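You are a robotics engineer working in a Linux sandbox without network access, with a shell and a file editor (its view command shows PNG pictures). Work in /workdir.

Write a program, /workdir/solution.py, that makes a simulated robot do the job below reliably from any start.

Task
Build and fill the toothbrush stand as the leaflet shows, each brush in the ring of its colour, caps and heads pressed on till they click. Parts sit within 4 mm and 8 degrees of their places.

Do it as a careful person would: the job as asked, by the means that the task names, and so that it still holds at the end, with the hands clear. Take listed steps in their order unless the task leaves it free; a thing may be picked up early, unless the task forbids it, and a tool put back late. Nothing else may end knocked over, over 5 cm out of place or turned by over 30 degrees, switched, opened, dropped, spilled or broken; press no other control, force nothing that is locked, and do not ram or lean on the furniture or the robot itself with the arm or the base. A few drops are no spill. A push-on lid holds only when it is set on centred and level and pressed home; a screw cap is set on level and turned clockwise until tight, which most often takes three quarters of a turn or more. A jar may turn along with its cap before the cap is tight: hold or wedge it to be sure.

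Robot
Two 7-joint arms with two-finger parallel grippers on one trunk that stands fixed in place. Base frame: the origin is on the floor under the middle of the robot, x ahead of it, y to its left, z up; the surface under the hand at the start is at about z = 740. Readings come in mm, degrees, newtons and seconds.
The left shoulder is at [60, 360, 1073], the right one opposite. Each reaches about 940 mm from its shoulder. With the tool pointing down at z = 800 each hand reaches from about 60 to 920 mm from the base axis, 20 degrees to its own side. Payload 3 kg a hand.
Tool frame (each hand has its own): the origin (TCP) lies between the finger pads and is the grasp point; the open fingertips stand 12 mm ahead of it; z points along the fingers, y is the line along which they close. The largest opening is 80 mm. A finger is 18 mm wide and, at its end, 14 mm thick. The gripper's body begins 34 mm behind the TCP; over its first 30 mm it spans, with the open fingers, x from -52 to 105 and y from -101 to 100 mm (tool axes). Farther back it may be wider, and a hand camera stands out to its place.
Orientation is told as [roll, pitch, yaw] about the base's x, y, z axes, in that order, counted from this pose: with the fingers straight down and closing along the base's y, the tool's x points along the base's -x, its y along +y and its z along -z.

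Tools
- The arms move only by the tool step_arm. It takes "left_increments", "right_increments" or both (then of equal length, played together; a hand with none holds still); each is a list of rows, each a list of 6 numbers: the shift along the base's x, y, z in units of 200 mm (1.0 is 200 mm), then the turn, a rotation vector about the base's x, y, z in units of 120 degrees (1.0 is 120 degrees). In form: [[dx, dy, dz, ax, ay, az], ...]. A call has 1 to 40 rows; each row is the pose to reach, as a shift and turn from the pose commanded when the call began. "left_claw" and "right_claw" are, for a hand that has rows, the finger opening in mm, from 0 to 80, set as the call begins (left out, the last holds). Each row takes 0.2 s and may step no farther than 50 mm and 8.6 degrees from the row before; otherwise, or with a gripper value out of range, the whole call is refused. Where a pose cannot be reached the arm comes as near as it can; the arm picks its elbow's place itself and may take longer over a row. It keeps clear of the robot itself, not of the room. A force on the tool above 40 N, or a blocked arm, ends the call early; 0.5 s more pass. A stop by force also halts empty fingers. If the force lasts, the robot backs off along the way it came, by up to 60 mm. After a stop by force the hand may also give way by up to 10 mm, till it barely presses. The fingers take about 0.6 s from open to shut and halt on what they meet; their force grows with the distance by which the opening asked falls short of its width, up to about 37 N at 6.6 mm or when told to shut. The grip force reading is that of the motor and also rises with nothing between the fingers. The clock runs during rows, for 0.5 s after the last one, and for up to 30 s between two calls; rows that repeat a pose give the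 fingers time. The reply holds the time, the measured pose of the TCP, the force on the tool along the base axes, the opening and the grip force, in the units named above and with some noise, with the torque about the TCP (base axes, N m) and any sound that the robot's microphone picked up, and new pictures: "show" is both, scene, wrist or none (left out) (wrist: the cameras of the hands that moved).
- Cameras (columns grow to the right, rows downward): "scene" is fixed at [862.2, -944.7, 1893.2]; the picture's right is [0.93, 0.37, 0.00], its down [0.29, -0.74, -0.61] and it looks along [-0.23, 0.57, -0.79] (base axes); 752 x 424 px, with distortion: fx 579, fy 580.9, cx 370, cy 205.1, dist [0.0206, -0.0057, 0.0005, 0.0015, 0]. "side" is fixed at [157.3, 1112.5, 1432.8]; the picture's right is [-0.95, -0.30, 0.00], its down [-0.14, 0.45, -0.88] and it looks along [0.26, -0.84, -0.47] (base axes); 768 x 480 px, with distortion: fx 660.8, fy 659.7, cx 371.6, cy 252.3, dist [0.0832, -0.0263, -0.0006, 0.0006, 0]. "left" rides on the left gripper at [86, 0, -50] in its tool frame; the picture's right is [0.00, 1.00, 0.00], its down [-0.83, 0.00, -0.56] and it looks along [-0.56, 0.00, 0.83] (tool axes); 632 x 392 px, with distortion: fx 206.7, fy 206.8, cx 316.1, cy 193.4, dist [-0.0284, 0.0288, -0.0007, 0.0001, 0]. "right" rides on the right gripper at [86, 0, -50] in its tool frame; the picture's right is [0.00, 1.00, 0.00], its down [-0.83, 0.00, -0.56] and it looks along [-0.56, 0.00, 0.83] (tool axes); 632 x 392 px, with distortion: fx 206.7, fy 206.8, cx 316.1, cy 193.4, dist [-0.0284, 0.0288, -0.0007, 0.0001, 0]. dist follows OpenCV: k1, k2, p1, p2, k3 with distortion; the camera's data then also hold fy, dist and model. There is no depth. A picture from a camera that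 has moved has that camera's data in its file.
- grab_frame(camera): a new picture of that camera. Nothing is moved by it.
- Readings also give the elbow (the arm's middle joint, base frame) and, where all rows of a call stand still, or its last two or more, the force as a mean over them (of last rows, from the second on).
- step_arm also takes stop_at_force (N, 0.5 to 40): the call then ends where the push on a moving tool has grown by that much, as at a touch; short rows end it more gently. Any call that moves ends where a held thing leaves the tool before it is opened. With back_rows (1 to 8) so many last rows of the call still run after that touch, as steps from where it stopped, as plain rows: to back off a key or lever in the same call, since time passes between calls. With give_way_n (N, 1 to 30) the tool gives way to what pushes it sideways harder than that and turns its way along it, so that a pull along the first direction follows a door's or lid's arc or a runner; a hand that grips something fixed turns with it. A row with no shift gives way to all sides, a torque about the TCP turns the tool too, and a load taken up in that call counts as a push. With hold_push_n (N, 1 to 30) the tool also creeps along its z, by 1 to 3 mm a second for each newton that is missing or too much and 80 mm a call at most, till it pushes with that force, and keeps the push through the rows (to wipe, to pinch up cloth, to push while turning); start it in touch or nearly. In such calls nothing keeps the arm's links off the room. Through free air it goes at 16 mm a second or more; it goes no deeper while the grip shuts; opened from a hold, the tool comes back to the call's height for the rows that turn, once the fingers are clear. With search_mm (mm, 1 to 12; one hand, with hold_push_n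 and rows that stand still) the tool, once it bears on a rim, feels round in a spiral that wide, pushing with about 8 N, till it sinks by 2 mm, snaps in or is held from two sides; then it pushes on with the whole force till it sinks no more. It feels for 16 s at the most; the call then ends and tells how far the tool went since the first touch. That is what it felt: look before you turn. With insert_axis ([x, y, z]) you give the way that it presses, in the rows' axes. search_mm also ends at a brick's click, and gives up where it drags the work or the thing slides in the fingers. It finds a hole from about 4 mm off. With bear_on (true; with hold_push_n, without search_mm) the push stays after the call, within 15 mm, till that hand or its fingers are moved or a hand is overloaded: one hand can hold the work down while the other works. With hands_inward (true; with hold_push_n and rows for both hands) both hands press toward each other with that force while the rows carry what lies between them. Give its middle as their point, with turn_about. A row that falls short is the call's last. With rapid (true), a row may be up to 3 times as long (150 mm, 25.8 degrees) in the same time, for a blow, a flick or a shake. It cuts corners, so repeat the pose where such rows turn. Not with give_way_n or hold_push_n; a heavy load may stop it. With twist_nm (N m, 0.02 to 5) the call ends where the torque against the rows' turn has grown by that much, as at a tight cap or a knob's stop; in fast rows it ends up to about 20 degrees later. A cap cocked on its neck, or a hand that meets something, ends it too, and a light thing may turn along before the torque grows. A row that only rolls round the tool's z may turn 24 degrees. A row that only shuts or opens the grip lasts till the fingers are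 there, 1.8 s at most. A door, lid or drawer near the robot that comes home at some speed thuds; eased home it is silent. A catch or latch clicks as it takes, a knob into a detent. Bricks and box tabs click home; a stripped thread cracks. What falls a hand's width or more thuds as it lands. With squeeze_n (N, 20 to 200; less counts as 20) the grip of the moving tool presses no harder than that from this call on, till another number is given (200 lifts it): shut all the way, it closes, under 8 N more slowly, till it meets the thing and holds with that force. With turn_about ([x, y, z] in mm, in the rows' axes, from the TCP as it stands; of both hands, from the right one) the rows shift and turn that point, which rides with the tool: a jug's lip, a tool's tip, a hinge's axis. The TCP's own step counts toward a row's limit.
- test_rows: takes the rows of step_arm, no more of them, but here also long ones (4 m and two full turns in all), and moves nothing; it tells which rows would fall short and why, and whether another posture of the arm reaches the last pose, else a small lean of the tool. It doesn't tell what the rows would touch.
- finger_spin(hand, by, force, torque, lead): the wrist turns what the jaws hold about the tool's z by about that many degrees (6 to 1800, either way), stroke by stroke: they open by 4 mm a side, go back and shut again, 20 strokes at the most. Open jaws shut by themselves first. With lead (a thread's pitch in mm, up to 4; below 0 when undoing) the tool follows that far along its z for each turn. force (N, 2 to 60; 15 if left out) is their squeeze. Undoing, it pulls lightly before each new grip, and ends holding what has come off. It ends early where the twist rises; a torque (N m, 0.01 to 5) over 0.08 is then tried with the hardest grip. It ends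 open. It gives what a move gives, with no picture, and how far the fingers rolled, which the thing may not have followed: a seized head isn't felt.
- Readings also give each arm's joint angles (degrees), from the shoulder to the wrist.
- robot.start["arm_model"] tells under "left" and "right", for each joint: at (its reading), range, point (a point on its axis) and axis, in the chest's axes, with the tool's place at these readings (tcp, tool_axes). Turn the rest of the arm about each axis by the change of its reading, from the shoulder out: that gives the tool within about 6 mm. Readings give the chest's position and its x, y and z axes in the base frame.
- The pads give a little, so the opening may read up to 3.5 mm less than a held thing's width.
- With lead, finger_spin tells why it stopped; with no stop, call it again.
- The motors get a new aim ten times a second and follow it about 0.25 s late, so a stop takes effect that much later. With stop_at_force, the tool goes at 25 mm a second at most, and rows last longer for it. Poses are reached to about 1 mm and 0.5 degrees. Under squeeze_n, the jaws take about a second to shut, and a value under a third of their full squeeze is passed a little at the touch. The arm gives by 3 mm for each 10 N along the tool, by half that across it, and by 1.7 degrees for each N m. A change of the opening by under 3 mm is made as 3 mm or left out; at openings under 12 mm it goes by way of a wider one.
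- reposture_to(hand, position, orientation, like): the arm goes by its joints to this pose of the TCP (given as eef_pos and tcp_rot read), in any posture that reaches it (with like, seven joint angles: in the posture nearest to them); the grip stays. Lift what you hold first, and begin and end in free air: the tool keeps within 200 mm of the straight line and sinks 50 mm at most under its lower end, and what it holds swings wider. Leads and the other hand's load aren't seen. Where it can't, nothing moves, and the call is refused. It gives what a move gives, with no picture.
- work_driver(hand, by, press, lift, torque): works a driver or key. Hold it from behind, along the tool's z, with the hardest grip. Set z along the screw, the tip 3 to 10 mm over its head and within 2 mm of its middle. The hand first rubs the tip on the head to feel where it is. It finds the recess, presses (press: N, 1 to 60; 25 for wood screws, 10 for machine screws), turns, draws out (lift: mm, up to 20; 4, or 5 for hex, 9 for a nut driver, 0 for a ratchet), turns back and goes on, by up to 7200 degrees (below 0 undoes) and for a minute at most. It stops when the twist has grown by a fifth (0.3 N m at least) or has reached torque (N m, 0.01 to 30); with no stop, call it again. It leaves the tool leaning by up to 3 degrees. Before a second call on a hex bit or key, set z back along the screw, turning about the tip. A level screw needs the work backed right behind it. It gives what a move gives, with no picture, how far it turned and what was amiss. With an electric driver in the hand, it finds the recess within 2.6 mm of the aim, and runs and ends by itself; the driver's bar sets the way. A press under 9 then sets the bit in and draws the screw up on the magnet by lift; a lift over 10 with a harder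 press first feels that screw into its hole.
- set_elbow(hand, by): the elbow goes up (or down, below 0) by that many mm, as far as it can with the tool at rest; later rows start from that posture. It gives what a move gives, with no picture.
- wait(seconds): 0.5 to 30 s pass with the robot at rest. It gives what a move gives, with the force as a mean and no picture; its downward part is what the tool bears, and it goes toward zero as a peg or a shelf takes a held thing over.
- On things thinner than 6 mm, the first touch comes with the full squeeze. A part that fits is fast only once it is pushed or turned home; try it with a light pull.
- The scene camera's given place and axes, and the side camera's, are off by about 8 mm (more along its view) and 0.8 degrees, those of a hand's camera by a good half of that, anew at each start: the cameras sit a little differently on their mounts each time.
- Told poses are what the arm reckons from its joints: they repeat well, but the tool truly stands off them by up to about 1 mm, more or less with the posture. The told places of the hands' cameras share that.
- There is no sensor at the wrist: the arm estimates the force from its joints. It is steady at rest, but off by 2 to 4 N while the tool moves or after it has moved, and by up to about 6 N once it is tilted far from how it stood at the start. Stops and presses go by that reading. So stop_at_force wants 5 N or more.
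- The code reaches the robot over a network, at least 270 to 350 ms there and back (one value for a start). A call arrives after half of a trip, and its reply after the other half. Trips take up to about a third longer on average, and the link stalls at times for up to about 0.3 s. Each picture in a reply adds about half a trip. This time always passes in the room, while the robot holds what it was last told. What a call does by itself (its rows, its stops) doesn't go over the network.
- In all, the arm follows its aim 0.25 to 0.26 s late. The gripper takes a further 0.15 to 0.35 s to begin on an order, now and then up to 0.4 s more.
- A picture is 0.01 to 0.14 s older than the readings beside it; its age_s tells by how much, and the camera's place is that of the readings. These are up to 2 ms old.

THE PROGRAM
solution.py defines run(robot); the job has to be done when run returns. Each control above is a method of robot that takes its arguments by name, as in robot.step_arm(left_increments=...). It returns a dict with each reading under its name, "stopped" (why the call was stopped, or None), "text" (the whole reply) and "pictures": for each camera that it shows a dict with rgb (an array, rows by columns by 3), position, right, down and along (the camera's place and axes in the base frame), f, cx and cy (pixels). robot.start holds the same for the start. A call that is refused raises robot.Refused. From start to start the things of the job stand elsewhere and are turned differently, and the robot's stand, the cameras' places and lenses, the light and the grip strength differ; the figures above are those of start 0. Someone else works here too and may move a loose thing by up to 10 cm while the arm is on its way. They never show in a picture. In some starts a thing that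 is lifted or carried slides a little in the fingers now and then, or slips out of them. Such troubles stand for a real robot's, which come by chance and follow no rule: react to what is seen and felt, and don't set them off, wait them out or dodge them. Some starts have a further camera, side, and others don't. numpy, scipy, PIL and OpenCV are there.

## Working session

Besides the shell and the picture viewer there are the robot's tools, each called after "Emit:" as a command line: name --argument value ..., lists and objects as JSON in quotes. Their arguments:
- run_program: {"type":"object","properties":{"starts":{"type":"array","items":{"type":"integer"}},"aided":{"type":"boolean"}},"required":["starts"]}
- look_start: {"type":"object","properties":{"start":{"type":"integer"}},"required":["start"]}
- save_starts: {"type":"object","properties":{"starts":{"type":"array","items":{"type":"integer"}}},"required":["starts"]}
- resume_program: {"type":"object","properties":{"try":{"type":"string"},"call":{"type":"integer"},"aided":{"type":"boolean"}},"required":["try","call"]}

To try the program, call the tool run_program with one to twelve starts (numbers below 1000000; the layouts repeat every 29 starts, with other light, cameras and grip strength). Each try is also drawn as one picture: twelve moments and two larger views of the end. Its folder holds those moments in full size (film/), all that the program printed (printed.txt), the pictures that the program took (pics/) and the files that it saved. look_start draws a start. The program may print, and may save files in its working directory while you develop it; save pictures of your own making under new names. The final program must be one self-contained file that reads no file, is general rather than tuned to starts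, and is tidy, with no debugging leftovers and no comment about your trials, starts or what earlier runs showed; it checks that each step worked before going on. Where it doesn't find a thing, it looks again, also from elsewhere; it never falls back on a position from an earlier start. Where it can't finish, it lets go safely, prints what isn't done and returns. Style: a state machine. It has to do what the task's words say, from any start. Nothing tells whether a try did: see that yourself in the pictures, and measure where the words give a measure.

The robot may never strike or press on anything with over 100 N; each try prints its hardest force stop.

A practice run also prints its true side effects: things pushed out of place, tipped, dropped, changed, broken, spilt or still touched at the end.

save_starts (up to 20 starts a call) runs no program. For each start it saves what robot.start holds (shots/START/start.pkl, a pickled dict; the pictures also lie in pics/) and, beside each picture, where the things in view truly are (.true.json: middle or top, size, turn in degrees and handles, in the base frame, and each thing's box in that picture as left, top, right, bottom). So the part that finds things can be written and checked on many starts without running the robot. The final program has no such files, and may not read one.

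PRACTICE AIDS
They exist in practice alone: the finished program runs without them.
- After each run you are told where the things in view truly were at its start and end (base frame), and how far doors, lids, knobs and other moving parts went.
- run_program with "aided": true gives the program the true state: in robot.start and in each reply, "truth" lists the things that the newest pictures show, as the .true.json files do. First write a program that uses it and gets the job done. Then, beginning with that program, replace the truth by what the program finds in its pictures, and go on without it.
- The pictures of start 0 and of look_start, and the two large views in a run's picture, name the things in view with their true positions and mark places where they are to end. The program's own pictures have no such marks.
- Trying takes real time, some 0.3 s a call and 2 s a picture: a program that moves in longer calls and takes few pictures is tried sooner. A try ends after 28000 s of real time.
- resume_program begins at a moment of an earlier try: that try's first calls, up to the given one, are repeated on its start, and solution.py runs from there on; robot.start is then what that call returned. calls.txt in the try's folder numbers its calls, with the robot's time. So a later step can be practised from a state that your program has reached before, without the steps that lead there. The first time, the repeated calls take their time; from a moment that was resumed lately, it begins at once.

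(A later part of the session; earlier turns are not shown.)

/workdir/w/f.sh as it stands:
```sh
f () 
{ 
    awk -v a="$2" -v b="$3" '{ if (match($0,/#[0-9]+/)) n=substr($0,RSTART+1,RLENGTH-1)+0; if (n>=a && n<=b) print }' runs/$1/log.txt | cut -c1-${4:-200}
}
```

```bash
cd /workdir; . w/f.sh; f 021_start173 263 317 185 | grep -v "^  fit base\|^  search\|fit shelf"
```

```text
   #263 t608 r n2 [715.4  50.9 897.4] h57/7 e[ 0.1 -0.1  0. ] 0.5 F[-0.3, -2.1, 2.1] w32.4 q3:10    
== verify #263 ('head', 'pink', -78.0) 
   #264 t610 r n5 [715.5  51.4 945.5] h57/7 e[0.1 0.5 0.3] 0.0 F[0.7, -1.6, 2.6] w32.4 q3:10    LOOK
   #265 t612 r n4 [715.2  50.8 988.4] h57/7 e[-0.2 -0.1 -0.8] 0.0 F[0.1, -1.8, 1.4] w32.4 q3:11    LOOK
  fit pink handle v2 d(tool)[0.03, 0.11, -0.06] r[ 0.  0. -0.] -> [713.   50.9 748.2] y-82.6 l0.2 q0.74/284 c0.96
== next_step #265 ('head', 'pink', -78.0) 
== plan #265 ('head', 'green', -26.0) 
== approach #266 ('head', 'green', -26.0) green head right cost 2.5 spin 0 end [719.9  -1.3 860. ] tilt 0>0
   #267 t618 r n19 [ 753.3 -409.5  884.4] h-62/0 e[-0.4 -0.   0.1] 0.4 F[0.7, -1.5, 2.8] w32.4 q3:-16    LOOK
  fit green head v1 d(tool)[-0.45, 0.23, -0.0] r[0. 0. 0.] -> [ 754.1 -409.8  746. ] y-102.8 l0.0 q0.86/186 c0.75
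   #268 t620 r n3 [ 754.6 -409.9  833. ] h-63/0 e[ 0.5 -0.2  0.7] 0.2 F[0.7, -1.6, 0.6] w32.4 q3:-15    LOOK
  fit green head v2 d(tool)[-0.02, 0.1, -0.02] r[0. 0. 0.] -> [ 754.2 -409.7  746. ] y-102.8 l0.0 q0.87/383 c0.72
== grasp #268 ('head', 'green', -26.0) 
   #269 t621 r n1 [ 754.6 -409.9  828.5] h-63/0 e[ 0.4 -0.2 -0.5] 0.1 F[-0.1, -2.0, 1.1] w32.4 q3:-14    
   #270 t625 r n14 [ 754.3 -409.1  782.9] h-63/0 e[0.1 0.6 0.5] 0.1 F[0.4, -1.5, 1.8] w32.4 q3:-13 {'stop_at_force': 10}   
   #271 t626 r n1 [ 754.2 -409.1  783.1] h-63/0 e[-0.1  0.   0.2] 0.0 F[0.5, -1.6, 1.9] w32.4 q3:-13    LOOK
  fit green head v1 d(tool)[-0.12, 0.31, 0.1] r[-0. -0.  0.] -> [ 754.5 -409.7  745.9] y-102.8 l0.0 q0.80/193 c0.47
  fit green head v3 d(tool)[0.07, -0.18, 0.06] r[ 0. -0.  0.] -> [ 754.3 -409.7  745.9] y-102.8 l0.0 q0.84/576 c0.75
   #272 t628 r n2 [ 754.1 -409.   781.9] h-63/0 e[-0.1  0.1 -1.2] 0.0 F[-0.2, -2.1, 2.7] w9.0 q3:-13    LOOK
  fit green head v1 d(tool)[-0.07, 0.33, -0.01] r[ 0.2 -0.   0.1] -> [ 754.7 -409.6  745.9] y-102.9 l0.2 q0.74/144 c0.18
== carry #272 ('head', 'green', -26.0) 
   #273 t634 r n24 [718.8  -1.4 952.7] h-43/0 e[-0.3 -0.4  0.7] 0.2 F[0.9, -1.6, 2.3] w9.7 q3:-7    LOOK
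== align #273 ('head', 'green', -26.0) 
  fit green handle v1 d(tool)[0.02, 0.16, -0.04] r[ 0.1  0.  -0. ] -> [720.3  -1.9 748.2] y-82.8 l0.2 q0.78/202 c0.92
   #274 t635 r n2 [719.4  -1.  935.5] h-43/0 e[-0.4  0.4 -0.7] 0.2 F[-0.2, -3.0, 1.5] w9.7 q3:-6    LOOK
  SHIFT [ 0.   0.  15.6] r[-0.  0. -0.]
== carry #274 ('head', 'green', -26.0) 
   #275 t639 r n6 [719.9  -1.8 968.2] h-43/0 e[ 0.1 -0.4  0.4] 0.2 F[0.6, -3.0, 0.9] w9.7 q3:-7    LOOK
== align #275 ('head', 'green', -26.0) 
  fit green handle v1 d(tool)[0.08, -0.01, -0.03] r[ 0. -0. -0.] -> [720.3  -1.6 748.2] y-82.8 l0.2 q0.76/204 c0.91
   #276 t640 r n2 [719.9  -1.2 952. ] h-43/0 e[ 0.1 -0.   0.2] 0.3 F[1.2, -2.3, 0.1] w9.7 q3:-6    LOOK
  fit green handle v2 d(tool)[0.07, -0.05, -0.07] r[ 0.  0. -0.] -> [720.1  -1.7 748.4] y-82.8 l0.2 q0.77/406 c0.87
   #277 t643 r n2 [719.7  -1.  937.2] h-43/0 e[-0.   0.2  0.3] 0.3 F[-1.3, -1.4, 2.7] w9.7 q3:-6    LOOK
  fit green handle v3 d(tool)[0.11, -0.04, -0.09] r[ 0.  0. -0.] -> [720.   -1.7 748.3] y-82.8 l0.2 q0.77/599 c0.86
== insert #277 ('head', 'green', -26.0) target [720.5  -1.5 860.3] y-82.9 l0.0
   #278 t647 r n6 [720.3  -1.2 929.3] h-43/0 e[ 0.6  0.1 -0.6] 0.4 F[0.3, -0.8, 1.4] w9.7 q3:-6 {'stop_at_force': 12}   
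   #279 t649 r n6 [719.6  -1.4 930. ] h-43/0 e[-0.6 -0.2  0.1] 0.3 F[-0.1, 0.1, 3.9] w9.7 q3:-6 {'stop_at_force': 12}   
   #280 t651 r n6 [719.8  -1.  929.9] h-43/0 e[ 0.3  0.3 -0. ] 0.5 F[0.6, -2.2, 2.1] w9.7 q3:-6 {'stop_at_force': 12}   
   #281 t653 r n6 [719.3  -1.5 929.9] h-43/0 e[-0.5 -0.5 -0. ] 0.4 F[-0.1, -1.9, -0.1] w9.7 q3:-6 {'stop_at_force': 12}   
   #282 t655 r n6 [719.8  -1.1 930. ] h-43/0 e[0.2 0.4 0.1] 0.3 F[-0.7, -1.4, -0.5] w9.7 q3:-6 {'stop_at_force': 12}   
== lower #282 ('head', 'green', -26.0) height 18.1 err(tool) [  0.2  -0.  -18.1] heard False
   #283 t660 r n21 [720.2  -0.9 906.8] h-43/0 e[0.4 0.2 1.9] 0.3 F[0.1, -2.2, 4.8] w9.7 q3:-6 {'stop_at_force': 8}   
   #284 t661 r n1 [720.2  -0.9 906.8] h-43/0 e[-0.4 -0.2 -1.9] 0.1 F[0.3, -1.9, 2.1] w9.7 q3:-6    
== press #284 ('head', 'green', -26.0) height -5.1 err(tool) [-0.   0.6  5.1] heard False
   #285 t664 r n9 [721.4  -0.8 902.2] h-43/0 e[1.2 0.1 4.3] 0.2 F[0.8, -1.9, 7.4] w9.7 q3:-6 {'stop_at_force': 26}   
   #286 t665 r n1 [721.3  -0.8 902.2] h-43/0 e[-1.3 -0.1 -4.3] 0.2 F[1.0, -1.6, 1.3] w9.7 q3:-6    
   #287 t669 r n15 [723.6   0.1 900. ] h-43/1 e[ 2.3  0.9 12.1] 0.5 F[-0.8, -1.3, 19.6] w9.4 q3:-6 {'stop_at_force': 34}   
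   #288 t670 r n1 [723.4   0.  900.1] h-43/0 e[ -2.5  -1.  -12. ] 0.5 F[0.2, -1.4, 2.9] w9.4 q3:-6    
== missed #288 ('head', 'green', -26.0) height -11.8 err(tool) [-1.7  3.4 11.8] heard False
   #289 t672 r n6 [723.6  -0.1 967.7] h-43/0 e[ 0.2 -0.1 -0.2] 0.0 F[-1.2, -2.0, -0.4] w9.4 q3:-6    LOOK
== align #289 ('head', 'green', -26.0) 
  fit green handle v1 d(tool)[0.36, 0.0, 0.01] r[ 0.  -0.2 -0. ] -> [719.8  -1.5 748.3] y-82.8 l0.2 q0.24/198 c0.03
   #290 t673 r n2 [720.1  -1.6 952.4] h-43/0 e[ 0.3 -0.3  0.5] 0.1 F[0.6, -0.8, -0.2] w9.4 q3:-6    LOOK
  SHIFT [0.  0.  6.2] r[-0.  0. -0.]
== carry #290 ('head', 'green', -26.0) 
   #291 t677 r n6 [720.3  -1.3 973.3] h-43/0 e[ 0.5  0.  -0.8] 0.1 F[-1.3, -1.4, 1.2] w9.4 q3:-6    LOOK
== align #291 ('head', 'green', -26.0) 
  fit green handle v1 d(tool)[0.31, -0.55, 0.01] r[-0.3 -0.2  0. ] -> [719.5  -1.8 748.5] y-82.8 l0.1 q0.22/200 c0.00
   #292 t678 r n2 [719.2  -0.5 958.4] h-43/0 e[-0.6  0.7  0.1] 0.1 F[-0.4, -1.2, -0.3] w9.4 q3:-6    LOOK
  SHIFT [-6.7 -0.   4.2] r[-0.  -6.5  0. ]
== carry #292 ('head', 'green', -26.0) 
   #293 t682 r n6 [720.1  -1.8 979.5] h-43/6 e[ 0.  -0.4  0.6] 0.3 F[-1.4, -0.6, 1.8] w9.4 q3:-4    LOOK
== align #293 ('head', 'green', -26.0) 
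  fit green handle v1 d(tool)[0.01, 0.18, 0.0] r[ 0.1 -0.   0. ] -> [720.2  -1.4 748.3] y-82.8 l0.3 q0.00/206 c0.00
   #294 t683 r n2 [720.7  -1.3 966.6] h-43/6 e[0.7 0.  3.9] 0.4 F[0.9, -2.5, 9.8] w9.4 q3:-4    LOOK
  fit green handle v2 d(tool)[0.15, -1.32, -0.0] r[-0.9 -0.1 -0.1] -> [719.1  -2.5 748.4] y-82.8 l0.7 q0.17/403 c0.03
   #295 t686 r n2 [722.4  -2.1 962.8] h-43/6 e[ 2.4 -0.7 15. ] 0.9 F[2.3, -4.7, 27.9] w9.4 q3:-4  snap  LOOK
== back_off #295 ('head', 'green', -26.0) 
   #296 t688 r n2 [719.2  -1.5 982.9] h-43/6 e[ -3.2   0.6 -19.9] 1.0 F[0.4, -0.4, 0.4] w9.4 q3:-4    
== set_down #296 ('head', 'green', -26.0) 
   #297 t689 r n1 [719.1  -1.6 983.5] h-43/6 e[-0.1 -0.1  0.6] 0.1 F[-0.1, -1.7, 0.8] w9.4 q3:-4    
== carry #298 ('head', 'green', -26.0) 
   #299 t693 r n14 [ 544.4 -250.6  861.4] h-51/7 e[ 5.  -0.8 12. ] 3.8 F[3.5, -4.3, 21.6] w18.7 q3:-9    LOOK
== back_off #299 ('head', 'green', -26.0) 
   #300 t694 r n2 [ 539.2 -250.1  889.5] h-50/6 e[ -5.2   0.5 -11.9] 4.0 F[0.1, -2.3, 1.2] w7.9 q3:-12    
== set_down #300 ('head', 'green', -26.0) 
   #301 t696 r n1 [ 539.6 -250.   889.6] h-50/6 e[0.4 0.1 0.1] 0.1 F[0.3, -2.3, 1.0] w7.9 q3:-12    
== carry #302 ('head', 'green', -26.0) 
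   #303 t698 r n5 [ 539.  -249.5  849.2] h-50/7 e[-0.4  0.3 -0.2] 0.4 F[0.1, -2.6, 1.8] w7.2 q3:-10    LOOK
   #304 t699 r n1 [ 539.7 -249.7  823.5] h-50/6 e[0.3 0.1 0.1] 0.4 F[-0.2, -2.2, 1.2] w6.8 q3:-9    
== lower #304 ('head', 'green', -26.0) height 14.1 err(tool) [ -0.3   0.7 -14.1] heard True
   #305 t704 r n23 [ 540.3 -249.7  796.9] h-50/7 e[0.6 0.  0.5] 0.3 F[-0.7, -2.2, 2.3] w6.5 q3:-7 {'stop_at_force': 8}   
== release #305 ('head', 'green', -26.0) height -12.5 err(tool) [-0.3  1.2 12.5] heard True
   #306 t706 r n2 [ 540.3 -249.7  796.9] h-50/7 e[0. 0. 0.] 0.0 F[-0.7, -2.4, 1.5] w32.4 q3:-7    
== verify #306 ('head', 'green', -26.0) 
   #307 t708 r n4 [ 539.8 -249.5  831.8] h-50/7 e[-0.5  0.2 -0.4] 0.1 F[-0.8, -3.7, 0.9] w32.4 q3:-9    LOOK
   #308 t710 r n4 [ 539.9 -250.3  875.7] h-50/7 e[-0.4 -0.6 -0.5] 0.0 F[-1.3, -2.6, 1.4] w32.4 q3:-11    LOOK
  fit green head v2 d(tool)[-0.08, -0.06, -0.01] r[-0.4 -0.   3.2] -> [ 540.  -250.1  740. ] y-93.2 l0.0 q0.26/370 c0.09
== examine #308 ('head', 'green', -26.0) green head [ 540. -250.  740.] y-90.0 l0.0
   #310 t712 r n5 [ 524.3 -239.7  905.7] h-40/5 e[0.5 0.1 0.1] 0.1 F[-1.4, -1.6, 2.6] w79.9 q3:-10    LOOK
   #312 t718 r n19 [ 527.2 -298.9  896.2] h80/12 e[-0.  -0.1  0.4] 0.3 F[-0.6, -1.5, 1.7] w79.9 q3:-6    LOOK
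   #314 t722 r n14 [ 550.8 -255.3  905.5] h160/5 e[ 0.1  0.1 -0.1] 0.2 F[1.0, -2.9, 0.9] w79.9 q3:-1    LOOK
  locate green head 0.73 [ 518.6 -224.6  753.3] y-67.0 l91.3
  orient green head [ 519.2 -224.4  753.5] y-88.7 l91.0 centre [ 547.9 -262.8  755.3] axis [0.65, -0.76, -0.02] b0.80
== next_step #314 ('head', 'green', -26.0) 
== plan #314 ('head', 'green', -26.0) 
   #315 t745 r n22 [ 541.2 -681.4 1042. ] h-7/1 e[-0.1  0.4  0.5] 0.3 F[1.4, -1.7, 0.5] w79.9 q3:-25    
   #316 t747 r n5 [ 539.8 -739.9 1059.6] h-30/0 e[-0.2  0.1 -0.4] 0.3 F[-0.6, -1.3, 1.1] w79.9 q3:-33    
== plan #316 ('head', 'green', -26.0) 
== give_up #316 ('head', 'green', -26.0) 
== finish #316 ('head', 'green', -26.0) 
   #317 t765 r n1 [ 539.8 -740.  1059.6] h-30/0 e[-0.2  0.  -0.4] 0.3 F[-1.5, -0.8, 0.9] w79.9 q3:-33    
```

```bash
cd /workdir; ls; ls w; wc -l w/p/*; cat w/f.sh; cat w/ed.py; cat w/build.py
```

```text
pics
runs
shots
solution.py
start0
w
a.png
after.txt
b.png
ba0.py
ba1.py
before.txt
build.py
c.png
c8.pkl
d.png
det100.pkl
det101.pkl
det102.pkl
det103.pkl
det104.pkl
det105.pkl
det106.pkl
det107.pkl
det108.pkl
det109.pkl
det110.pkl
det111.pkl
dev.py
ed.py
exp_head.py
f.sh
fg.py
fg2.py
geo.py
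lay.py
lay2.py
m0.png
m100.pkl
m12.png
m18.png
m24.png
m6.png
mk.py
mont.py
o1.txt
o2.txt
ov0.py
p
p2.py
p3.py
p_old1
p_old2
p_old3
p_old4
p_old5
prof.py
pv.py
s1.py
s2.py
s3.py
s4.py
s5.py
shapes.pkl
st.py
sv.py
t1.py
t10.py
t11.py
t12.py
t13.py
t14.py
t15.py
t16.py
t17.py
t18.py
t19.py
t2.py
t20.py
t21.py
t22.py
t23.py
t3.py
t4.py
t5.py
t6.py
t7.py
t8.py
t9.py
tail.py
v1.py
x8.pkl
x_drop.py
x_servo.py
x_shape.py
  326 w/p/10_model.py
  289 w/p/20_vision.py
  246 w/p/30_search.py
  258 w/p/40_arm.py
  214 w/p/50_plan.py
  615 w/p/60_job.py
 1948 total
f () 
{ 
    awk -v a="$2" -v b="$3" '{ if (match($0,/#[0-9]+/)) n=substr($0,RSTART+1,RLENGTH-1)+0; if (n>=a && n<=b) print }' runs/$1/log.txt | cut -c1-${4:-200}
}
def sub(f,a,b):
    f='/workdir/w/p/'+f.removesuffix('.py')+'.py'; s=open(f).read(); assert s.count(a)==1,(f,s.count(a),a); open(f,'w').write(s.replace(a,b))
def method(f,name,text):
    import re
    f='/workdir/w/p/'+f.removesuffix('.py')+'.py'; s=open(f).read()
    m=re.search(r'^( *)def '+name+r'\(.*?(?=^\1(?:def |@|class |# ---)|^(?:def |class |@|# ---|[A-Z_]+ ?[=,])|\Z)',s,re.S|re.M); assert m,name
    old=m.group(0); tail=old[len(old.rstrip('\n')):]
    open(f,'w').write(s[:m.start()]+text.strip('\n')+tail+s[m.end():])
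import glob,sys
s=''.join(open(f).read() for f in sorted(glob.glob('/workdir/w/p/*.py')))
if 'final' not in sys.argv:
    r=[a for a in sys.argv[1:] if a.endswith('.pkl')]
    s+=open('/workdir/w/tail.py').read()+f'\nRESUME = {r[0] if r else None!r}\n'
    for a in sys.argv[1:]:
        if a.endswith('.py'): s+=open(a).read()
compile(s,'solution.py','exec'); open('/workdir/solution.py','w').write(s); print(len(s.splitlines()),'lines')
```

```bash
cd /workdir/w; cat p/10_model.py p/20_vision.py
```

```text
"""Builds the toothbrush stand and fills it, guided by the two hand cameras.

Every part has a model made of convex solids. The same models serve to find the parts
in the pictures, to fit their poses to the pictures' edges and to keep the hands clear.
Lengths are in mm, angles in degrees, forces in N.
"""
import collections
import contextlib
import copy
import functools
import heapq
import itertools
import math

import cv2
import numpy as np
from scipy.spatial.transform import Rotation

TABLE = 740.0
UP = np.array([0.0, 0.0, 1.0])


# ----------------------------------------------------------------------------- geometry

def turn(axis, angle):
    return Rotation.from_euler(axis, angle, degrees=True).as_matrix()


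def from_vector(vector):
    return Rotation.from_rotvec(vector, degrees=True).as_matrix()


def to_vector(matrix):
    return Rotation.from_matrix(matrix).as_rotvec(degrees=True)


def wrap(angle, period=360.0):
    return (angle + period / 2) % period - period / 2


def length(vector):
    return np.linalg.norm(vector, axis=-1)


def unit(vector):
    return vector / np.maximum(length(vector), 1e-9)[..., None]


def grid(*axes):
    return np.stack(np.meshgrid(*axes, indexing='ij'), -1).reshape(-1, len(axes))


def spaced(low, high, step):
    """The middles of equal steps of at most that length from low to high."""
    count = max(1, int(np.ceil((high - low) / step)))
    return low + (np.arange(count) + 0.5) * (high - low) / count


class Pose:
    def __init__(self, p=(0, 0, 0), R=np.eye(3)):
        self.p, self.R = np.array(p, float), np.array(R, float)

    def __mul__(self, other):
        return Pose(self.apply(other.p), self.R @ other.R)

    def inverse(self):
        return Pose(-self.R.T @ self.p, self.R.T)

    def apply(self, points):
        return np.asarray(points, float) @ self.R.T + self.p

    def local(self, points):
        return (np.asarray(points, float) - self.p) @ self.R

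    def shifted(self, shift):
        return Pose(self.p + shift, self.R)

    def raised(self, height):
        return self.shifted(UP * height)

    @property
    def yaw(self):
        return np.degrees(np.arctan2(self.R[1, 0] - self.R[0, 1], self.R[0, 0] + self.R[1, 1]))

    @property
    def lean(self):
        return np.degrees(np.arccos(np.clip(self.R[2, 2], -1, 1)))


def upright(x, y, z, yaw=0.0):
    return Pose((x, y, z), turn('z', yaw))


# ------------------------------------------------------------------------------- models

PAINTS = {
    'table': (93, 110, 130), 'wood': (132, 107, 74), 'hole': (67, 51, 32), 'white': (162, 162, 162),
    'grey': (103, 108, 116), 'dark': (38, 41, 45), 'steel': (112, 113, 116), 'yellow': (160, 135, 35),
    'teal': (38, 114, 118), 'pink': (132, 72, 98), 'green': (48, 102, 65), 'blue': (36, 64, 118),
    'orange': (140, 84, 30), 'pale': (135, 143, 152), 'sand': (132, 72, 98), 'unknown': (90, 90, 90)}
PAINT = {name: index for index, name in enumerate(PAINTS)}
RGB = np.array(list(PAINTS.values()), float)
# Paints whose look cannot be relied on, and paints that differ little from each other in shade.
VAGUE = tuple(PAINT[name] for name in ('unknown', 'steel', 'hole', 'sand'))
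PALE = tuple(PAINT[name] for name in ('table', 'white', 'pale'))
COLOURS = ('pink', 'green', 'blue', 'orange')


class Solid:
    """A convex piece along its own z: a cone frustum with end radii a and b, or a box
    with half sides a and b. soft tells how far rounding draws in the edges at its two ends."""

    def __init__(self, is_round, z0, z1, a, b, paint, pose, soft):
        self.is_round, self.z0, self.z1, self.a, self.b, self.soft = is_round, z0, z1, a, b, soft
        self.paint, self.pose, self.flat = PAINT[paint], pose, z1 - z0 < 0.2
        if is_round:
            angle = np.arange(24) * np.pi / 12
            slope = (a - b) / (z1 - z0)
            sides = np.c_[np.cos(angle), np.sin(angle), np.full(24, slope)]
            limits = np.full(24, a * np.cos(np.pi / 24) + slope * z0)
        else:
            sides, limits = np.array([[1, 0, 0], [-1, 0, 0], [0, 1, 0], [0, -1, 0]]), [a, a, b, b]
        normals = np.vstack([UP, -UP, sides])
        self.normals = unit(normals) @ pose.R.T
        self.limits = np.r_[z1, -z0, limits] / length(normals) + self.normals @ pose.p
        self.centre = pose.apply((0, 0, (z0 + z1) / 2))
        self.radius = np.hypot(max(a, b) if is_round else np.hypot(a, b), (z1 - z0) / 2)

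    def entry(self, eye, rays):
        """How far each ray runs to the solid (infinite if it misses), and the face it meets."""
        rate = rays @ self.normals.T
        reach = (self.limits - self.normals @ eye) / np.where(np.abs(rate) < 1e-9, 1e-9, rate)
        inward = np.where(rate <= -1e-9, reach, -np.inf)
        near, far = inward.max(1), np.where(rate > -1e-9, reach, np.inf).min(1)
        return np.where((near < far) & (near > 0), near, np.inf), self.normals[inward.argmax(1)]

    def distance(self, points):
        x, y, z = self.pose.local(points).T
        height = np.maximum(z - self.z1, self.z0 - z)
        if self.is_round:
            gaps = np.c_[np.hypot(x, y) - np.interp(z, [self.z0, self.z1], [self.a, self.b]), height]
        else:
            gaps = np.c_[np.abs(x) - self.a, np.abs(y) - self.b, height]
        return length(np.maximum(gaps, 0)) + np.minimum(gaps.max(1), 0)

    def creases(self):
        """Points on the solid's edges, the edges' directions, and the shifts that rounding gives them."""
        step = np.clip(self.radius / 6, 1.5, 6)
        ends = [(self.z1, self.b, self.soft[1], -1)] + ([] if self.flat else [(self.z0, self.a, self.soft[0], 1)])
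        rows = []
        for z, radius, soft, inward in ends:
            if self.is_round:
                for angle in spaced(0, 2 * np.pi, min(step, 2.5) / radius):
                    c, s = np.cos(angle), np.sin(angle)
                    rows.append((radius * c, radius * s, z, -s, c, 0, -soft * c, -soft * s, soft * inward))
                continue
            for side in (-1, 1):
                rows += [(x, side * self.b, z, 1, 0, 0, 0, -soft * side, soft * inward)
                         for x in spaced(1 - self.a, self.a - 1, min(step, self.a / 4))]
                rows += [(side * self.a, y, z, 0, 1, 0, -soft * side, 0, soft * inward)
                         for y in spaced(1 - self.b, self.b - 1, min(step, self.b / 4))]
        if not self.is_round and self.z1 - self.z0 > 5:
            rows += [(x * self.a, y * self.b, z, 0, 0, 1, -x * self.soft[1], -y * self.soft[1], 0)
                     for x, y, z in grid([-1, 1], [-1, 1], spaced(self.z0 + 1, self.z1 - 1, step))]
        points, ways, shifts = np.split(np.array(rows, float), 3, 1)
        return self.pose.apply(points), ways @ self.pose.R.T, shifts @ self.pose.R.T

    def outline(self, eye):
        """The creases and, of a round solid, the two lines of its silhouette as seen from eye."""
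        points, ways, shifts = ([part] for part in self.creases)
        x, y, z = self.pose.local(eye)
        slope = (self.b - self.a) / (self.z1 - self.z0)
        ratio = (self.a + slope * (z - self.z0)) / max(np.hypot(x, y), 1e-6)
        if self.is_round and not self.flat and abs(ratio) < 0.95:
            heights = spaced(self.z0, self.z1, 2.0)
            for side in (-1, 1):
                angle = np.arctan2(y, x) + side * np.arccos(ratio)
                out = np.array([np.cos(angle), np.sin(angle), 0])
                radii = self.a + slope * (heights - self.z0)
                points.append(self.pose.apply(radii[:, None] * out + heights[:, None] * UP))
                ways.append(np.tile(self.pose.R @ unit(out * slope + UP), (len(heights), 1)))
                shifts.append(np.zeros((len(heights), 3)))
        return np.vstack(points), np.vstack(ways), np.vstack(shifts)

    def moved(self, pose):
        return Solid(self.is_round, self.z0, self.z1, self.a, self.b, list(PAINTS)[self.paint],
                     pose * self.pose, self.soft)


def rod(z0, z1, r0, r1, paint, x=0.0, y=0.0, R=np.eye(3), z=0.0, soft=(0, 0)):
    return Solid(True, z0, z1, r0, r1, paint, Pose((x, y, z), R), soft)


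def box(z0, z1, half_x, half_y, paint, x=0.0, y=0.0, R=np.eye(3), z=0.0, soft=(0, 0)):
    return Solid(False, z0, z1, half_x, half_y, paint, Pose((x, y, z), R), soft)


def disc(z, radius, paint, x=0.0, y=0.0):
    return rod(z, z + 0.05, radius, radius, paint, x, y)


RINGS = dict(zip(COLOURS, (-78.0, -26.0, 26.0, 78.0)))
TO_FRONT = turn('x', 90)


def model(kind, colour='white'):
    """The solids of a thing, in its own frame: the origin under its middle, its front towards -y."""
    if kind == 'base':
        return ([box(0, 18, 140, 72, 'wood'), disc(18, 16, 'hole', -28, -36), disc(18, 12.5, 'hole', 28, -36)]
                + [disc(18, 13.5, 'hole', x, 40) for x in RINGS.values()]
                + [box(18, 18.05, 6, 22.9, 'hole', x, 40) for x in (-122, 122)]
                + [rod(18, 27.8, 23.6, 21.7, 'grey', x, -36, soft=(0, 0.7)) for x in (-96, 96)])
    if kind == 'shelf':
        return ([box(0, 10, 136, 22, 'wood', soft=(0.1, 0.1))] + [disc(10, 4.6, 'hole', x) for x in (-122, 122)]
                + [disc(10.2, 19, ring, x) for ring, x in RINGS.items()]
                + [disc(10.25, 13.7, 'hole', x) for x in RINGS.values()])
    if kind == 'handle':
        return [rod(0, 14.2, 12.6, 12.6, 'white', soft=(0.6, 0)), rod(14.2, 92.1, 12.7, 12.8, colour),
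                rod(92.1, 103.8, 12.8, 11.8, 'white'), rod(103.8, 112.5, 11.8, 8.2, 'white'),
                rod(112.5, 128, 2.3, 2.3, 'steel'), rod(11, 12.9, 4.55, 4.55, 'white', z=82.3, R=TO_FRONT)]
    if kind == 'head':
        tufts = [rod(3.5, 10, 1.15, 1.15, colour, 4.4 * np.cos(angle), z=57.5 + 4.4 * np.sin(angle), R=TO_FRONT)
                 for angle in np.radians(range(36, 360, 72))]
        return [rod(0, 17.4, 7.35, 7.6, colour, soft=(0.15, 0)), rod(17.4, 30.5, 7.6, 4.2, 'white'),
                rod(30.5, 54, 4.2, 3.5, 'white'), rod(-1.4, 3.5, 6.5, 6.5, 'white', z=57.4, R=TO_FRONT),
                rod(3.5, 9.9, 4.2, 4.2, 'pale', z=57.5, R=TO_FRONT)] + tufts
    return {
        'board': lambda: [box(0, 58, 5, 22, 'wood', soft=(0.2, 0.2)), rod(58, 78, 4.1, 4.1, 'steel', soft=(0, 0.4))],
        'cap': lambda: [rod(0, 14, 9.6, 10.1, 'white', soft=(0.3, 0.45)), disc(-0.05, 4.3, 'grey')],
        'cup': lambda: [rod(0, 70, 26.5, 22.4, 'white', soft=(-0.3, 0.55))],
        'timer': lambda: [rod(0, 16.1, 11.8, 11.8, 'yellow', soft=(0.7, 0)), disc(16.1, 11.8, 'unknown'),
                          rod(16.1, 22.8, 8.3, 8.3, 'sand'), rod(22.8, 28.6, 8.3, 5.7, 'sand'),
                          rod(56.9, 68, 11.8, 11.8, 'yellow', soft=(0, 0.2))],
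        'dispenser': lambda: [rod(0, 78, 15.1, 15.1, 'pale', soft=(0.4, 0)), rod(78, 97.7, 15, 14.4, 'teal', soft=(0, 0.45))],
        'holder': lambda: [box(0, 17, 55, 34, 'dark')],
        'rack': lambda: [box(0, 6, 99.5, 44, 'dark'), box(6, 25, 99.5, 22, 'dark', 0, 22)],
        'rest': lambda: [box(0, 6.2, 119, 25, 'dark')] + [box(6.2, 17, 5, 25, 'dark', x) for x in (-52, 52)],
        'leaflet': lambda: [box(0, 330, 210, 1, 'white', R=turn('x', -30))],
    }[kind]()


class Thing:
    def __init__(self, kind, pose, colour='white', solids=None):
        self.kind, self.colour, self.pose, self.height = kind, colour, pose, pose.p[2]
        self.solids = solids or model(kind, colour)
        self.middle = np.mean([solid.centre for solid in self.solids], 0)
        self.radius = max(length(solid.centre - self.middle) + solid.radius for solid in self.solids)
        self.group, self.origin = [self], None

    def __str__(self):
        return self.kind if self.colour == 'white' else f'{self.colour} {self.kind}'

    @property
    def centre(self):
        return self.pose.apply(self.middle)

    def skeleton(self):
        return np.vstack([solid.creases[0] for solid in self.solids if not solid.flat])

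    @property
    def points(self):
        return self.pose.apply(self.skeleton)

    def distance(self, points):
        local = self.pose.local(points)
        return np.min([solid.distance(local) for solid in self.solids if not solid.flat], 0)

    def clearance(self, others, enough=25.0):
        """The smallest gap to other things; no more than enough is told."""
        own = self.points
        low, high, least = own.min(0) - enough, own.max(0) + enough, enough
        for other in others:
            if other is self or length(other.centre - self.centre) > other.radius + self.radius + enough:
                continue
            theirs = other.points
            near = theirs[((theirs > low) & (theirs < high)).all(1)]
            mine = own[((own > theirs.min(0) - enough) & (own < theirs.max(0) + enough)).all(1)]
            for thing, points in ((self, near), (other, mine)):
                if len(points):
                    least = min(least, thing.distance(points).min())
        return least

    def level(self):
        """Stands the thing upright at the height of what bears it, where that is known."""
        if self.height is not None:
            self.pose = upright(*self.pose.p[:2], self.height, self.pose.yaw)

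    def join(self, group):
        """Leaves the things it stood with and stands with these from now on."""
        self.group.remove(self)
        self.group = group
        group.append(self)

    def carry_to(self, pose):
        """Moves the thing together with those it stands with."""
        change = pose * self.pose.inverse()
        for member in self.group:
            member.pose = change * member.pose


def within(eye, rays, centre, radius):
    """Which of the rays (unit vectors) pass through that ball."""
    offset = centre - eye
    return rays @ offset > np.sqrt(max(offset @ offset - radius ** 2, 0)) if length(offset) > radius \
        else np.ones(len(rays), bool)


def cast(things, eye, rays):
    """What each ray meets first: its distance, paint, surface normal and the thing's index."""
    depth = np.where(rays[:, 2] < -1e-3, (TABLE - 0.01 - eye[2]) / np.minimum(rays[:, 2], -1e-3), 1e5)
    paint, owner = np.full(len(rays), PAINT['table']), np.full(len(rays), -1)
    normal = np.tile(UP, (len(rays), 1))
    for index, thing in enumerate(things):
        near = np.flatnonzero(within(eye, rays, thing.centre, thing.radius))
        origin, ways = thing.pose.local(eye), rays[near] @ thing.pose.R
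        for solid in thing.solids if len(near) else ():
            some = within(origin, ways, solid.centre, solid.radius)
            if some.any():
                reach, face = solid.entry(origin, ways[some])
                first = reach < depth[near[some]]
                hit = near[some][first]
                depth[hit], paint[hit], owner[hit] = reach[first], solid.paint, index
                normal[hit] = face[first] @ thing.pose.R.T
    return depth, paint, normal, owner


# ------------------------------------------------------------------------------- vision
< truncated lines 330-350 >
...loat32) for part in chroma(RGB))
    spread = 0.06 + 0.13 * np.hypot(paint_red, paint_blue)
    shade = light - paint_light
    misfit = ((red - paint_red) ** 2 + (blue - paint_blue) ** 2) / spread ** 2 \
        + (shade / np.where(shade < 0, np.float32(0.33), np.float32(0.22))) ** 2
    return (1 + misfit / 8) ** -4


class Lens:
    """What is learnt of one hand camera: how it is off on its mount and the table's hue in it."""

    def __init__(self):
        self.mount, self.hue, self.gains = np.zeros(6), None, np.ones(3, np.float32)


class View:
    """A picture of a hand camera, free of distortion and balanced on the table's colour."""

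    def __init__(self, picture, tool, opening, lens, load=None):
        self.tool, self.opening, self.lens, self.offset = tool, opening, lens, np.zeros(3)
        self.load = [copy.copy(load)] if load else []
        self.told = Pose(picture['position'], np.array([picture[k] for k in ('right', 'down', 'along')]).T)
        self.focal = np.array([picture['f'], picture.get('fy', picture['f'])])
        self.centre = np.array([picture['cx'], picture['cy']])
        self.size = np.array(picture['rgb'].shape[1::-1])
        matrix = np.array([[self.focal[0], 0, self.centre[0]], [0, self.focal[1], self.centre[1]], [0, 0, 1]])
        source, _ = cv2.initUndistortRectifyMap(matrix, np.array(picture.get('dist', [0] * 5), float), None, matrix,
                                                tuple(self.size), cv2.CV_32FC2)
        self.inside = ((source > 2) & (source < self.size - 3)).all(-1)
        self.image = cv2.remap(picture['rgb'].astype(np.float32), source, None, cv2.INTER_CUBIC)
        self.update()
        self.balance()
        self.image = cv2.GaussianBlur(self.image * lens.gains, (0, 0), 0.6)

    def update(self):
        """Takes over the latest corrections of the camera's place."""
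        mount = self.lens.mount
        self.camera = (self.told * Pose(mount[:3], from_vector(mount[3:]))).shifted(self.offset)
        self.eye = self.camera.p
        hidden = (~self.inside).astype(np.uint8)
        for side, (near, z0, far, z1) in itertools.product((-1, 1), FINGER_OUTLINE):
            corners = [(x, side * (self.opening / 2 + y), z) for x in (-9.5, 9.5)
                       for span, z in ((near, z0), (far, z1)) for y in span]
            pixels = np.round(self.project(self.tool.apply(corners))).astype(np.int32)
            cv2.fillConvexPoly(hidden, cv2.convexHull(pixels), 1)
        hidden[-24:] = 1
        margin = 5 if mount.any() else 21
        self.usable = 1.0 - cv2.dilate(hidden, np.ones((margin, margin), np.uint8)).astype(np.float32)

    def balance(self):
        """Finds the gains that give the table, the bluest large surface in view, its usual colour."""
        pixels = grid(*(np.arange(4, size, 6) for size in self.size))
        colours = sample(self.image, pixels)[(sample(self.usable, pixels) > 0.5) & (self.rays(pixels)[:, 2] < -0.3)]
        red, blue, light = chroma(colours)
        tint = blue - red
        if self.lens.hue is None:
            self.lens.hue = np.percentile(tint, 88, method='nearest')
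            for _ in range(4):
                self.lens.hue = np.percentile(tint[np.abs(tint - self.lens.hue) < 0.06], 50, method='nearest')
        table = np.abs(tint - self.lens.hue) < 0.06
        if table.sum() > 100:
            lit = np.median(colours[table & (light >= np.median(light[table]))], 0)
            self.lens.gains = (RGB[PAINT['table']] / np.maximum(lit, 1)).astype(np.float32)

    def project(self, points):
        local = self.camera.local(points)
        return local[..., :2] / np.maximum(local[..., 2:], 1e-3) * self.focal + self.centre

    def rays(self, pixels):
        return unit(np.c_[(pixels - self.centre) / self.focal, np.ones(len(pixels))] @ self.camera.R.T)

    def shows(self, points):
        return sample(self.usable, np.clip(self.project(points), -9, 9999)) > 0.99

    def paints(self):
        """For each paint a picture of how surely a pixel shows it."""
        like = likeness(self.image)
        return np.moveaxis(like / (like.max(-1, keepdims=True) + 0.01), -1, 0).astype(np.float32).copy()

    def explained(self, things):
        """A picture of how surely each pixel shows one of these things."""
        covered = {}
        for thing in things + self.load:
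            for solid in thing.solids:
                points = thing.pose.apply(solid.creases[0])
                points = points[self.camera.local(points)[:, 2] > 20]
                if len(points) > 2:
                    mask = covered.setdefault(solid.paint, np.zeros(self.usable.shape, np.float32))
                    cv2.fillConvexPoly(mask, cv2.convexHull(np.round(self.project(points)).astype(np.int32)), 1)
        shares = [cv2.dilate(mask, np.ones((3, 3))) * self.paints[paint] for paint, mask in covered.items()]
        return np.clip(2 * np.max(shares, 0), 0, 1) if shares else np.float32(0)


class Edges:
    """The edges of a thing that a view should show, and the colour step across each.

    The hand shades what it holds and takes it before any background, so there any step counts;
    likewise between pale things and the table, where shade can turn the step round.
    """

    def __init__(self, view, thing, scene):
        self.view, self.thing, self.any_step = view, thing, thing in view.load
        origin = thing.pose.local(view.eye)
        points, ways, shifts = (np.vstack(part) for part in zip(*(solid.outline(origin) for solid in thing.solids)))
        seen = view.shows(thing.pose.apply(points))
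        self.points, self.ways = points[seen], ways[seen]
        self.step, self.sides, self.loose = np.zeros((0, 3)), np.zeros((2, 0), int), np.zeros(0, bool)
        if not seen.any():
            return
        world, pixels, across = self.placed()
        scene = [thing] + [other for other in scene + view.load if other is not thing]
        probes = np.vstack([pixels, pixels - 1.3 * across, pixels + 1.3 * across])
        depth, paint, normal, owner = (part.reshape(3, len(pixels), *part.shape[1:])
                                       for part in cast(scene, view.eye, view.rays(probes)))
        distance = length(world - view.eye)
        colour = RGB[paint] * (0.64 + 0.36 * np.maximum(normal[..., 2:], 0))
        step, mean = colour[2] - colour[1], unit(colour[2] + colour[1])
        step -= 0.6 * mean * (step * mean).sum(1, keepdims=True)
        covered = ((owner[1:] != 0) & (depth[1:] < distance + 3)).any(0)
        keep = (depth[0] > distance - 1.5) & (owner[1:] == 0).any(0) & ~covered
        keep &= (owner[1] != owner[2]) | (paint[1] != paint[2]) if self.any_step else length(step) > 11
        keep &= (paint[1:] != PAINT['unknown']).all(0)
        self.points, self.ways = (points + shifts)[seen][keep], self.ways[keep]
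        self.step, self.sides = step[keep], paint[1:, keep]
        self.loose = self.any_step | (np.isin(self.sides, PALE).all(0) & (self.sides[0] != self.sides[1]))

    def placed(self):
        world = self.thing.pose.apply(self.points)
        pixels = self.view.project(world)
        along = unit(self.view.project(world + 0.1 * self.ways @ self.thing.pose.R.T) - pixels)
        return world, pixels, along[:, ::-1] * (1, -1)

    def measure(self, reach):
        """For each edge point: whether the picture has that edge within reach pixels, how far
        off it lies, the point, and the pixels by which it moves per mm."""
        world, pixels, across = self.placed()
        offsets = np.arange(-np.ceil(reach) - 1, np.ceil(reach) + 1.1, 0.5)
        line = pixels[:, None] + offsets[:, None] * across[:, None]
        profile = sample(self.view.image, line)
        rise, offsets = profile[:, 2:] - profile[:, :-2], offsets[1:-1]
        slope = np.where(self.loose[:, None], length(rise), (rise * unit(self.step)[:, None]).sum(2))
        size = np.where(self.loose, 60.0, length(self.step))
        before, at, after = slope[:, :-2], slope[:, 1:-1], slope[:, 2:]
        peaks = (at >= before) & (at > after) & (sample(self.view.usable, line[:, 2:-2]) > 0.99)
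        merit = np.minimum(at, 0.35 * size[:, None]) / (1 + (offsets[1:-1] / reach) ** 2 * 1.5)
        rows, best = np.arange(len(at)), np.where(peaks, merit, 0).argmax(1)
        before, at, after = before[rows, best], at[rows, best], after[rows, best]
        found = peaks[rows, best] & (at > np.maximum(2.5, 0.07 * size))
        gap = offsets[best + 1] + 0.25 * (before - after) / np.minimum(before - 2 * at + after, -1e-6)
        local = self.view.camera.local(world)
        scaled = across * self.view.focal
        rate = np.c_[scaled, -(scaled * local[:, :2]).sum(1) / local[:, 2]] / local[:, 2:]
        return found, gap, world, rate @ self.view.camera.R.T

    def matched(self):
        """Which edge points the picture bears out, in place and in colour."""
        if not len(self.points):
            return np.zeros(0, bool)
        found, gap, _, rate = self.measure(2)
        if self.any_step:
            return found & (np.abs(gap) < 1.0)
        _, pixels, across = self.placed()
        like = likeness(sample(self.view.image, pixels + np.array([-2.0, 2.0])[:, None, None] * across))
        fitting = np.take_along_axis(like, self.sides[..., None], 2)[..., 0] > 0.1 * like.max(2)
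        return found & (np.abs(gap) < np.maximum(1.3, 0.8 * length(rate))) & fitting.any(0)


def quality(views, thing, scene):
    """The share of a thing's edge points that the views bear out, and their number."""
    matched = np.concatenate([Edges(view, thing, scene).matched() for view in views])
    return matched.sum() / (len(matched) + 4), len(matched)


# How far a thing may be off along x, y, z and round them, by what is known of it.
STANDING = (30, 30, 0.01, 0.01, 0.01, 10)
TUMBLED = (30, 30, 3, 5, 5, 10)
LEANING = (6, 6, 6, 8, 8, 8)
ASKEW = (3, 3, 2, 2, 2, 2)
LET_GO = (3, 3, 2, 2, 2, 8)
STAND = (3, 3, 0.7, 0.05, 0.05, 1)
CLOSE_UP = (3, 3, 0.15, 0.05, 0.05, 0.3)
GUIDED = (0.5, 0.5, 0.2, 0.3, 0.3, 0.3)


def adjust(views, freedoms, scene, reaches=(5, 3, 2, 1.5), frame=None, calibrate=False):
    """Fits the poses of things to the views' edges, and the cameras' mounts too if asked.

    freedoms tells for each thing how far it may be off along x, y, z and round them: in the
    axes and about the origin of frame, or else in the room's axes about the thing's foot.
    """
    things = list(freedoms)
    lenses = list(dict.fromkeys(view.lens for view in views)) if calibrate else []
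    spreads = np.concatenate([freedoms[thing] for thing in things] + [(6, 6, 6, 1, 1, 1)] * len(lenses)
                             + [(0.3, 0.3, 0.3)] * (len(views) * calibrate))
    frames = {thing: frame or Pose(thing.pose.p) for thing in things}
    total = np.zeros(len(spreads))
    for stage, reach in enumerate(reaches):
        if stage % 2 == 0:
            sets = [Edges(view, thing, scene) for view in views for thing in things]
        blocks = []
        for edges in (edges for edges in sets if len(edges.points)):
            view, axes = edges.view, frames[edges.thing]
            found, gap, world, rate = edges.measure(reach)
            columns = [6 * things.index(edges.thing) + np.arange(6)]
            slopes = [rate @ axes.R, np.radians(np.cross(world - axes.p, rate)) @ axes.R]
            if calibrate:
                columns += [6 * (len(things) + lenses.index(view.lens)) + np.arange(6),
                            6 * (len(things) + len(lenses)) + 3 * views.index(view) + np.arange(3)]
                slopes += [-rate @ view.camera.R, -np.radians(np.cross(world - view.eye, rate)) @ view.camera.R, -rate]
            blocks.append((np.concatenate(columns), np.hstack(slopes)[found], gap[found]))
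        change = np.zeros(len(spreads))
        for scale in reach * np.array([0.5, 0.35, 0.25, 0.2, 0.2]):
            system, right = np.diag(spreads ** -2.0), -total * spreads ** -2.0
            for columns, slopes, gap in blocks:
                weight = 1 / (1 + ((gap - slopes @ change[columns]) / scale) ** 2) / (0.5 + scale) ** 2
                system[np.ix_(columns, columns)] += slopes.T @ (slopes * weight[:, None])
                right[columns] += slopes.T @ (gap * weight)
            change = np.linalg.solve(system, right)
        total += change
        for thing, twist in zip(things, change[:6 * len(things)].reshape(-1, 6)):
            axes = frames[thing]
            thing.pose = axes * Pose(twist[:3], from_vector(twist[3:])) * axes.inverse() * thing.pose
            frames[thing] = axes.shifted(axes.R @ twist[:3])
        if calibrate:
            rest = change[6 * len(things):]
            for lens, twist in zip(lenses, rest[:6 * len(lenses)].reshape(-1, 6)):
                lens.mount = lens.mount + twist
            for view, shift in zip(views, rest[6 * len(lenses):].reshape(-1, 3)):
                view.offset = view.offset + shift
                view.update()


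def shifted_in_hand(views, scene, knocked):
    """The held part's pose if the views show that it has slid between the pads, or else None.

    The camera rides with the part, so the two pictures differ only in their background; the later counts twice.
    A part that has been knocked against something is more likely to have swung round the pads.
    A cap is too short for a swing to show.
    """
    load, tool = views[-1].load[0], views[-1].tool
    start, twins = load.pose, [copy.copy(views[-1]) for _ in range(3)]
    twins[0].image = views[0].image

    def support():
        sets = [edges for edges in (Edges(twin, load, scene) for twin in twins) if len(edges.points)]
        matched = np.concatenate([edges.matched()[np.abs(edges.placed()[2][:, 1]) > 0.6] for edges in sets] + [[]])
        return matched.sum() / (len(matched) + 8)

    def fitted(pose, freedom):
        load.pose = pose
        adjust(twins, {load: freedom}, scene, (4, 3, 2, 1.5), frame=Pose(tool.p, stance(heading(tool))))
        return support(), load.pose

    before = twins[0].project(load.points)
    drops = np.arange(-5, 13, 2.5) if load.kind in ('cap', 'shelf') else np.arange(-2.5, 21, 2.5)
    results = [fitted(start.raised(-drop), (0.02, 0.02, 3, 0.02, 0.02, 0.02)) for drop in drops]
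    for swing, drop in itertools.product(range(-12, 13, 4), (-2, 1, 5)) if load.kind != 'cap' else ():
        share, pose = fitted((tool * Pose(R=turn('y', swing)) * tool.inverse() * start).raised(-drop),
                             (0.2, 0.02, 3, 0.02, 3, 0.02))
        results.append((share - (0.04 if knocked else 0.1), pose))
    share, best = max(results, key=lambda result: result[0])
    load.pose = start
    moved = np.percentile(length(twins[0].project(best.apply(load.skeleton)) - before), 80)
    matters = length((best.p - start.p) * (2, 2, 1)) > 1.6
    return best if matters and moved > (3.5 if load.kind == 'cap' else 2.0) and share > support() + 0.06 else None
```

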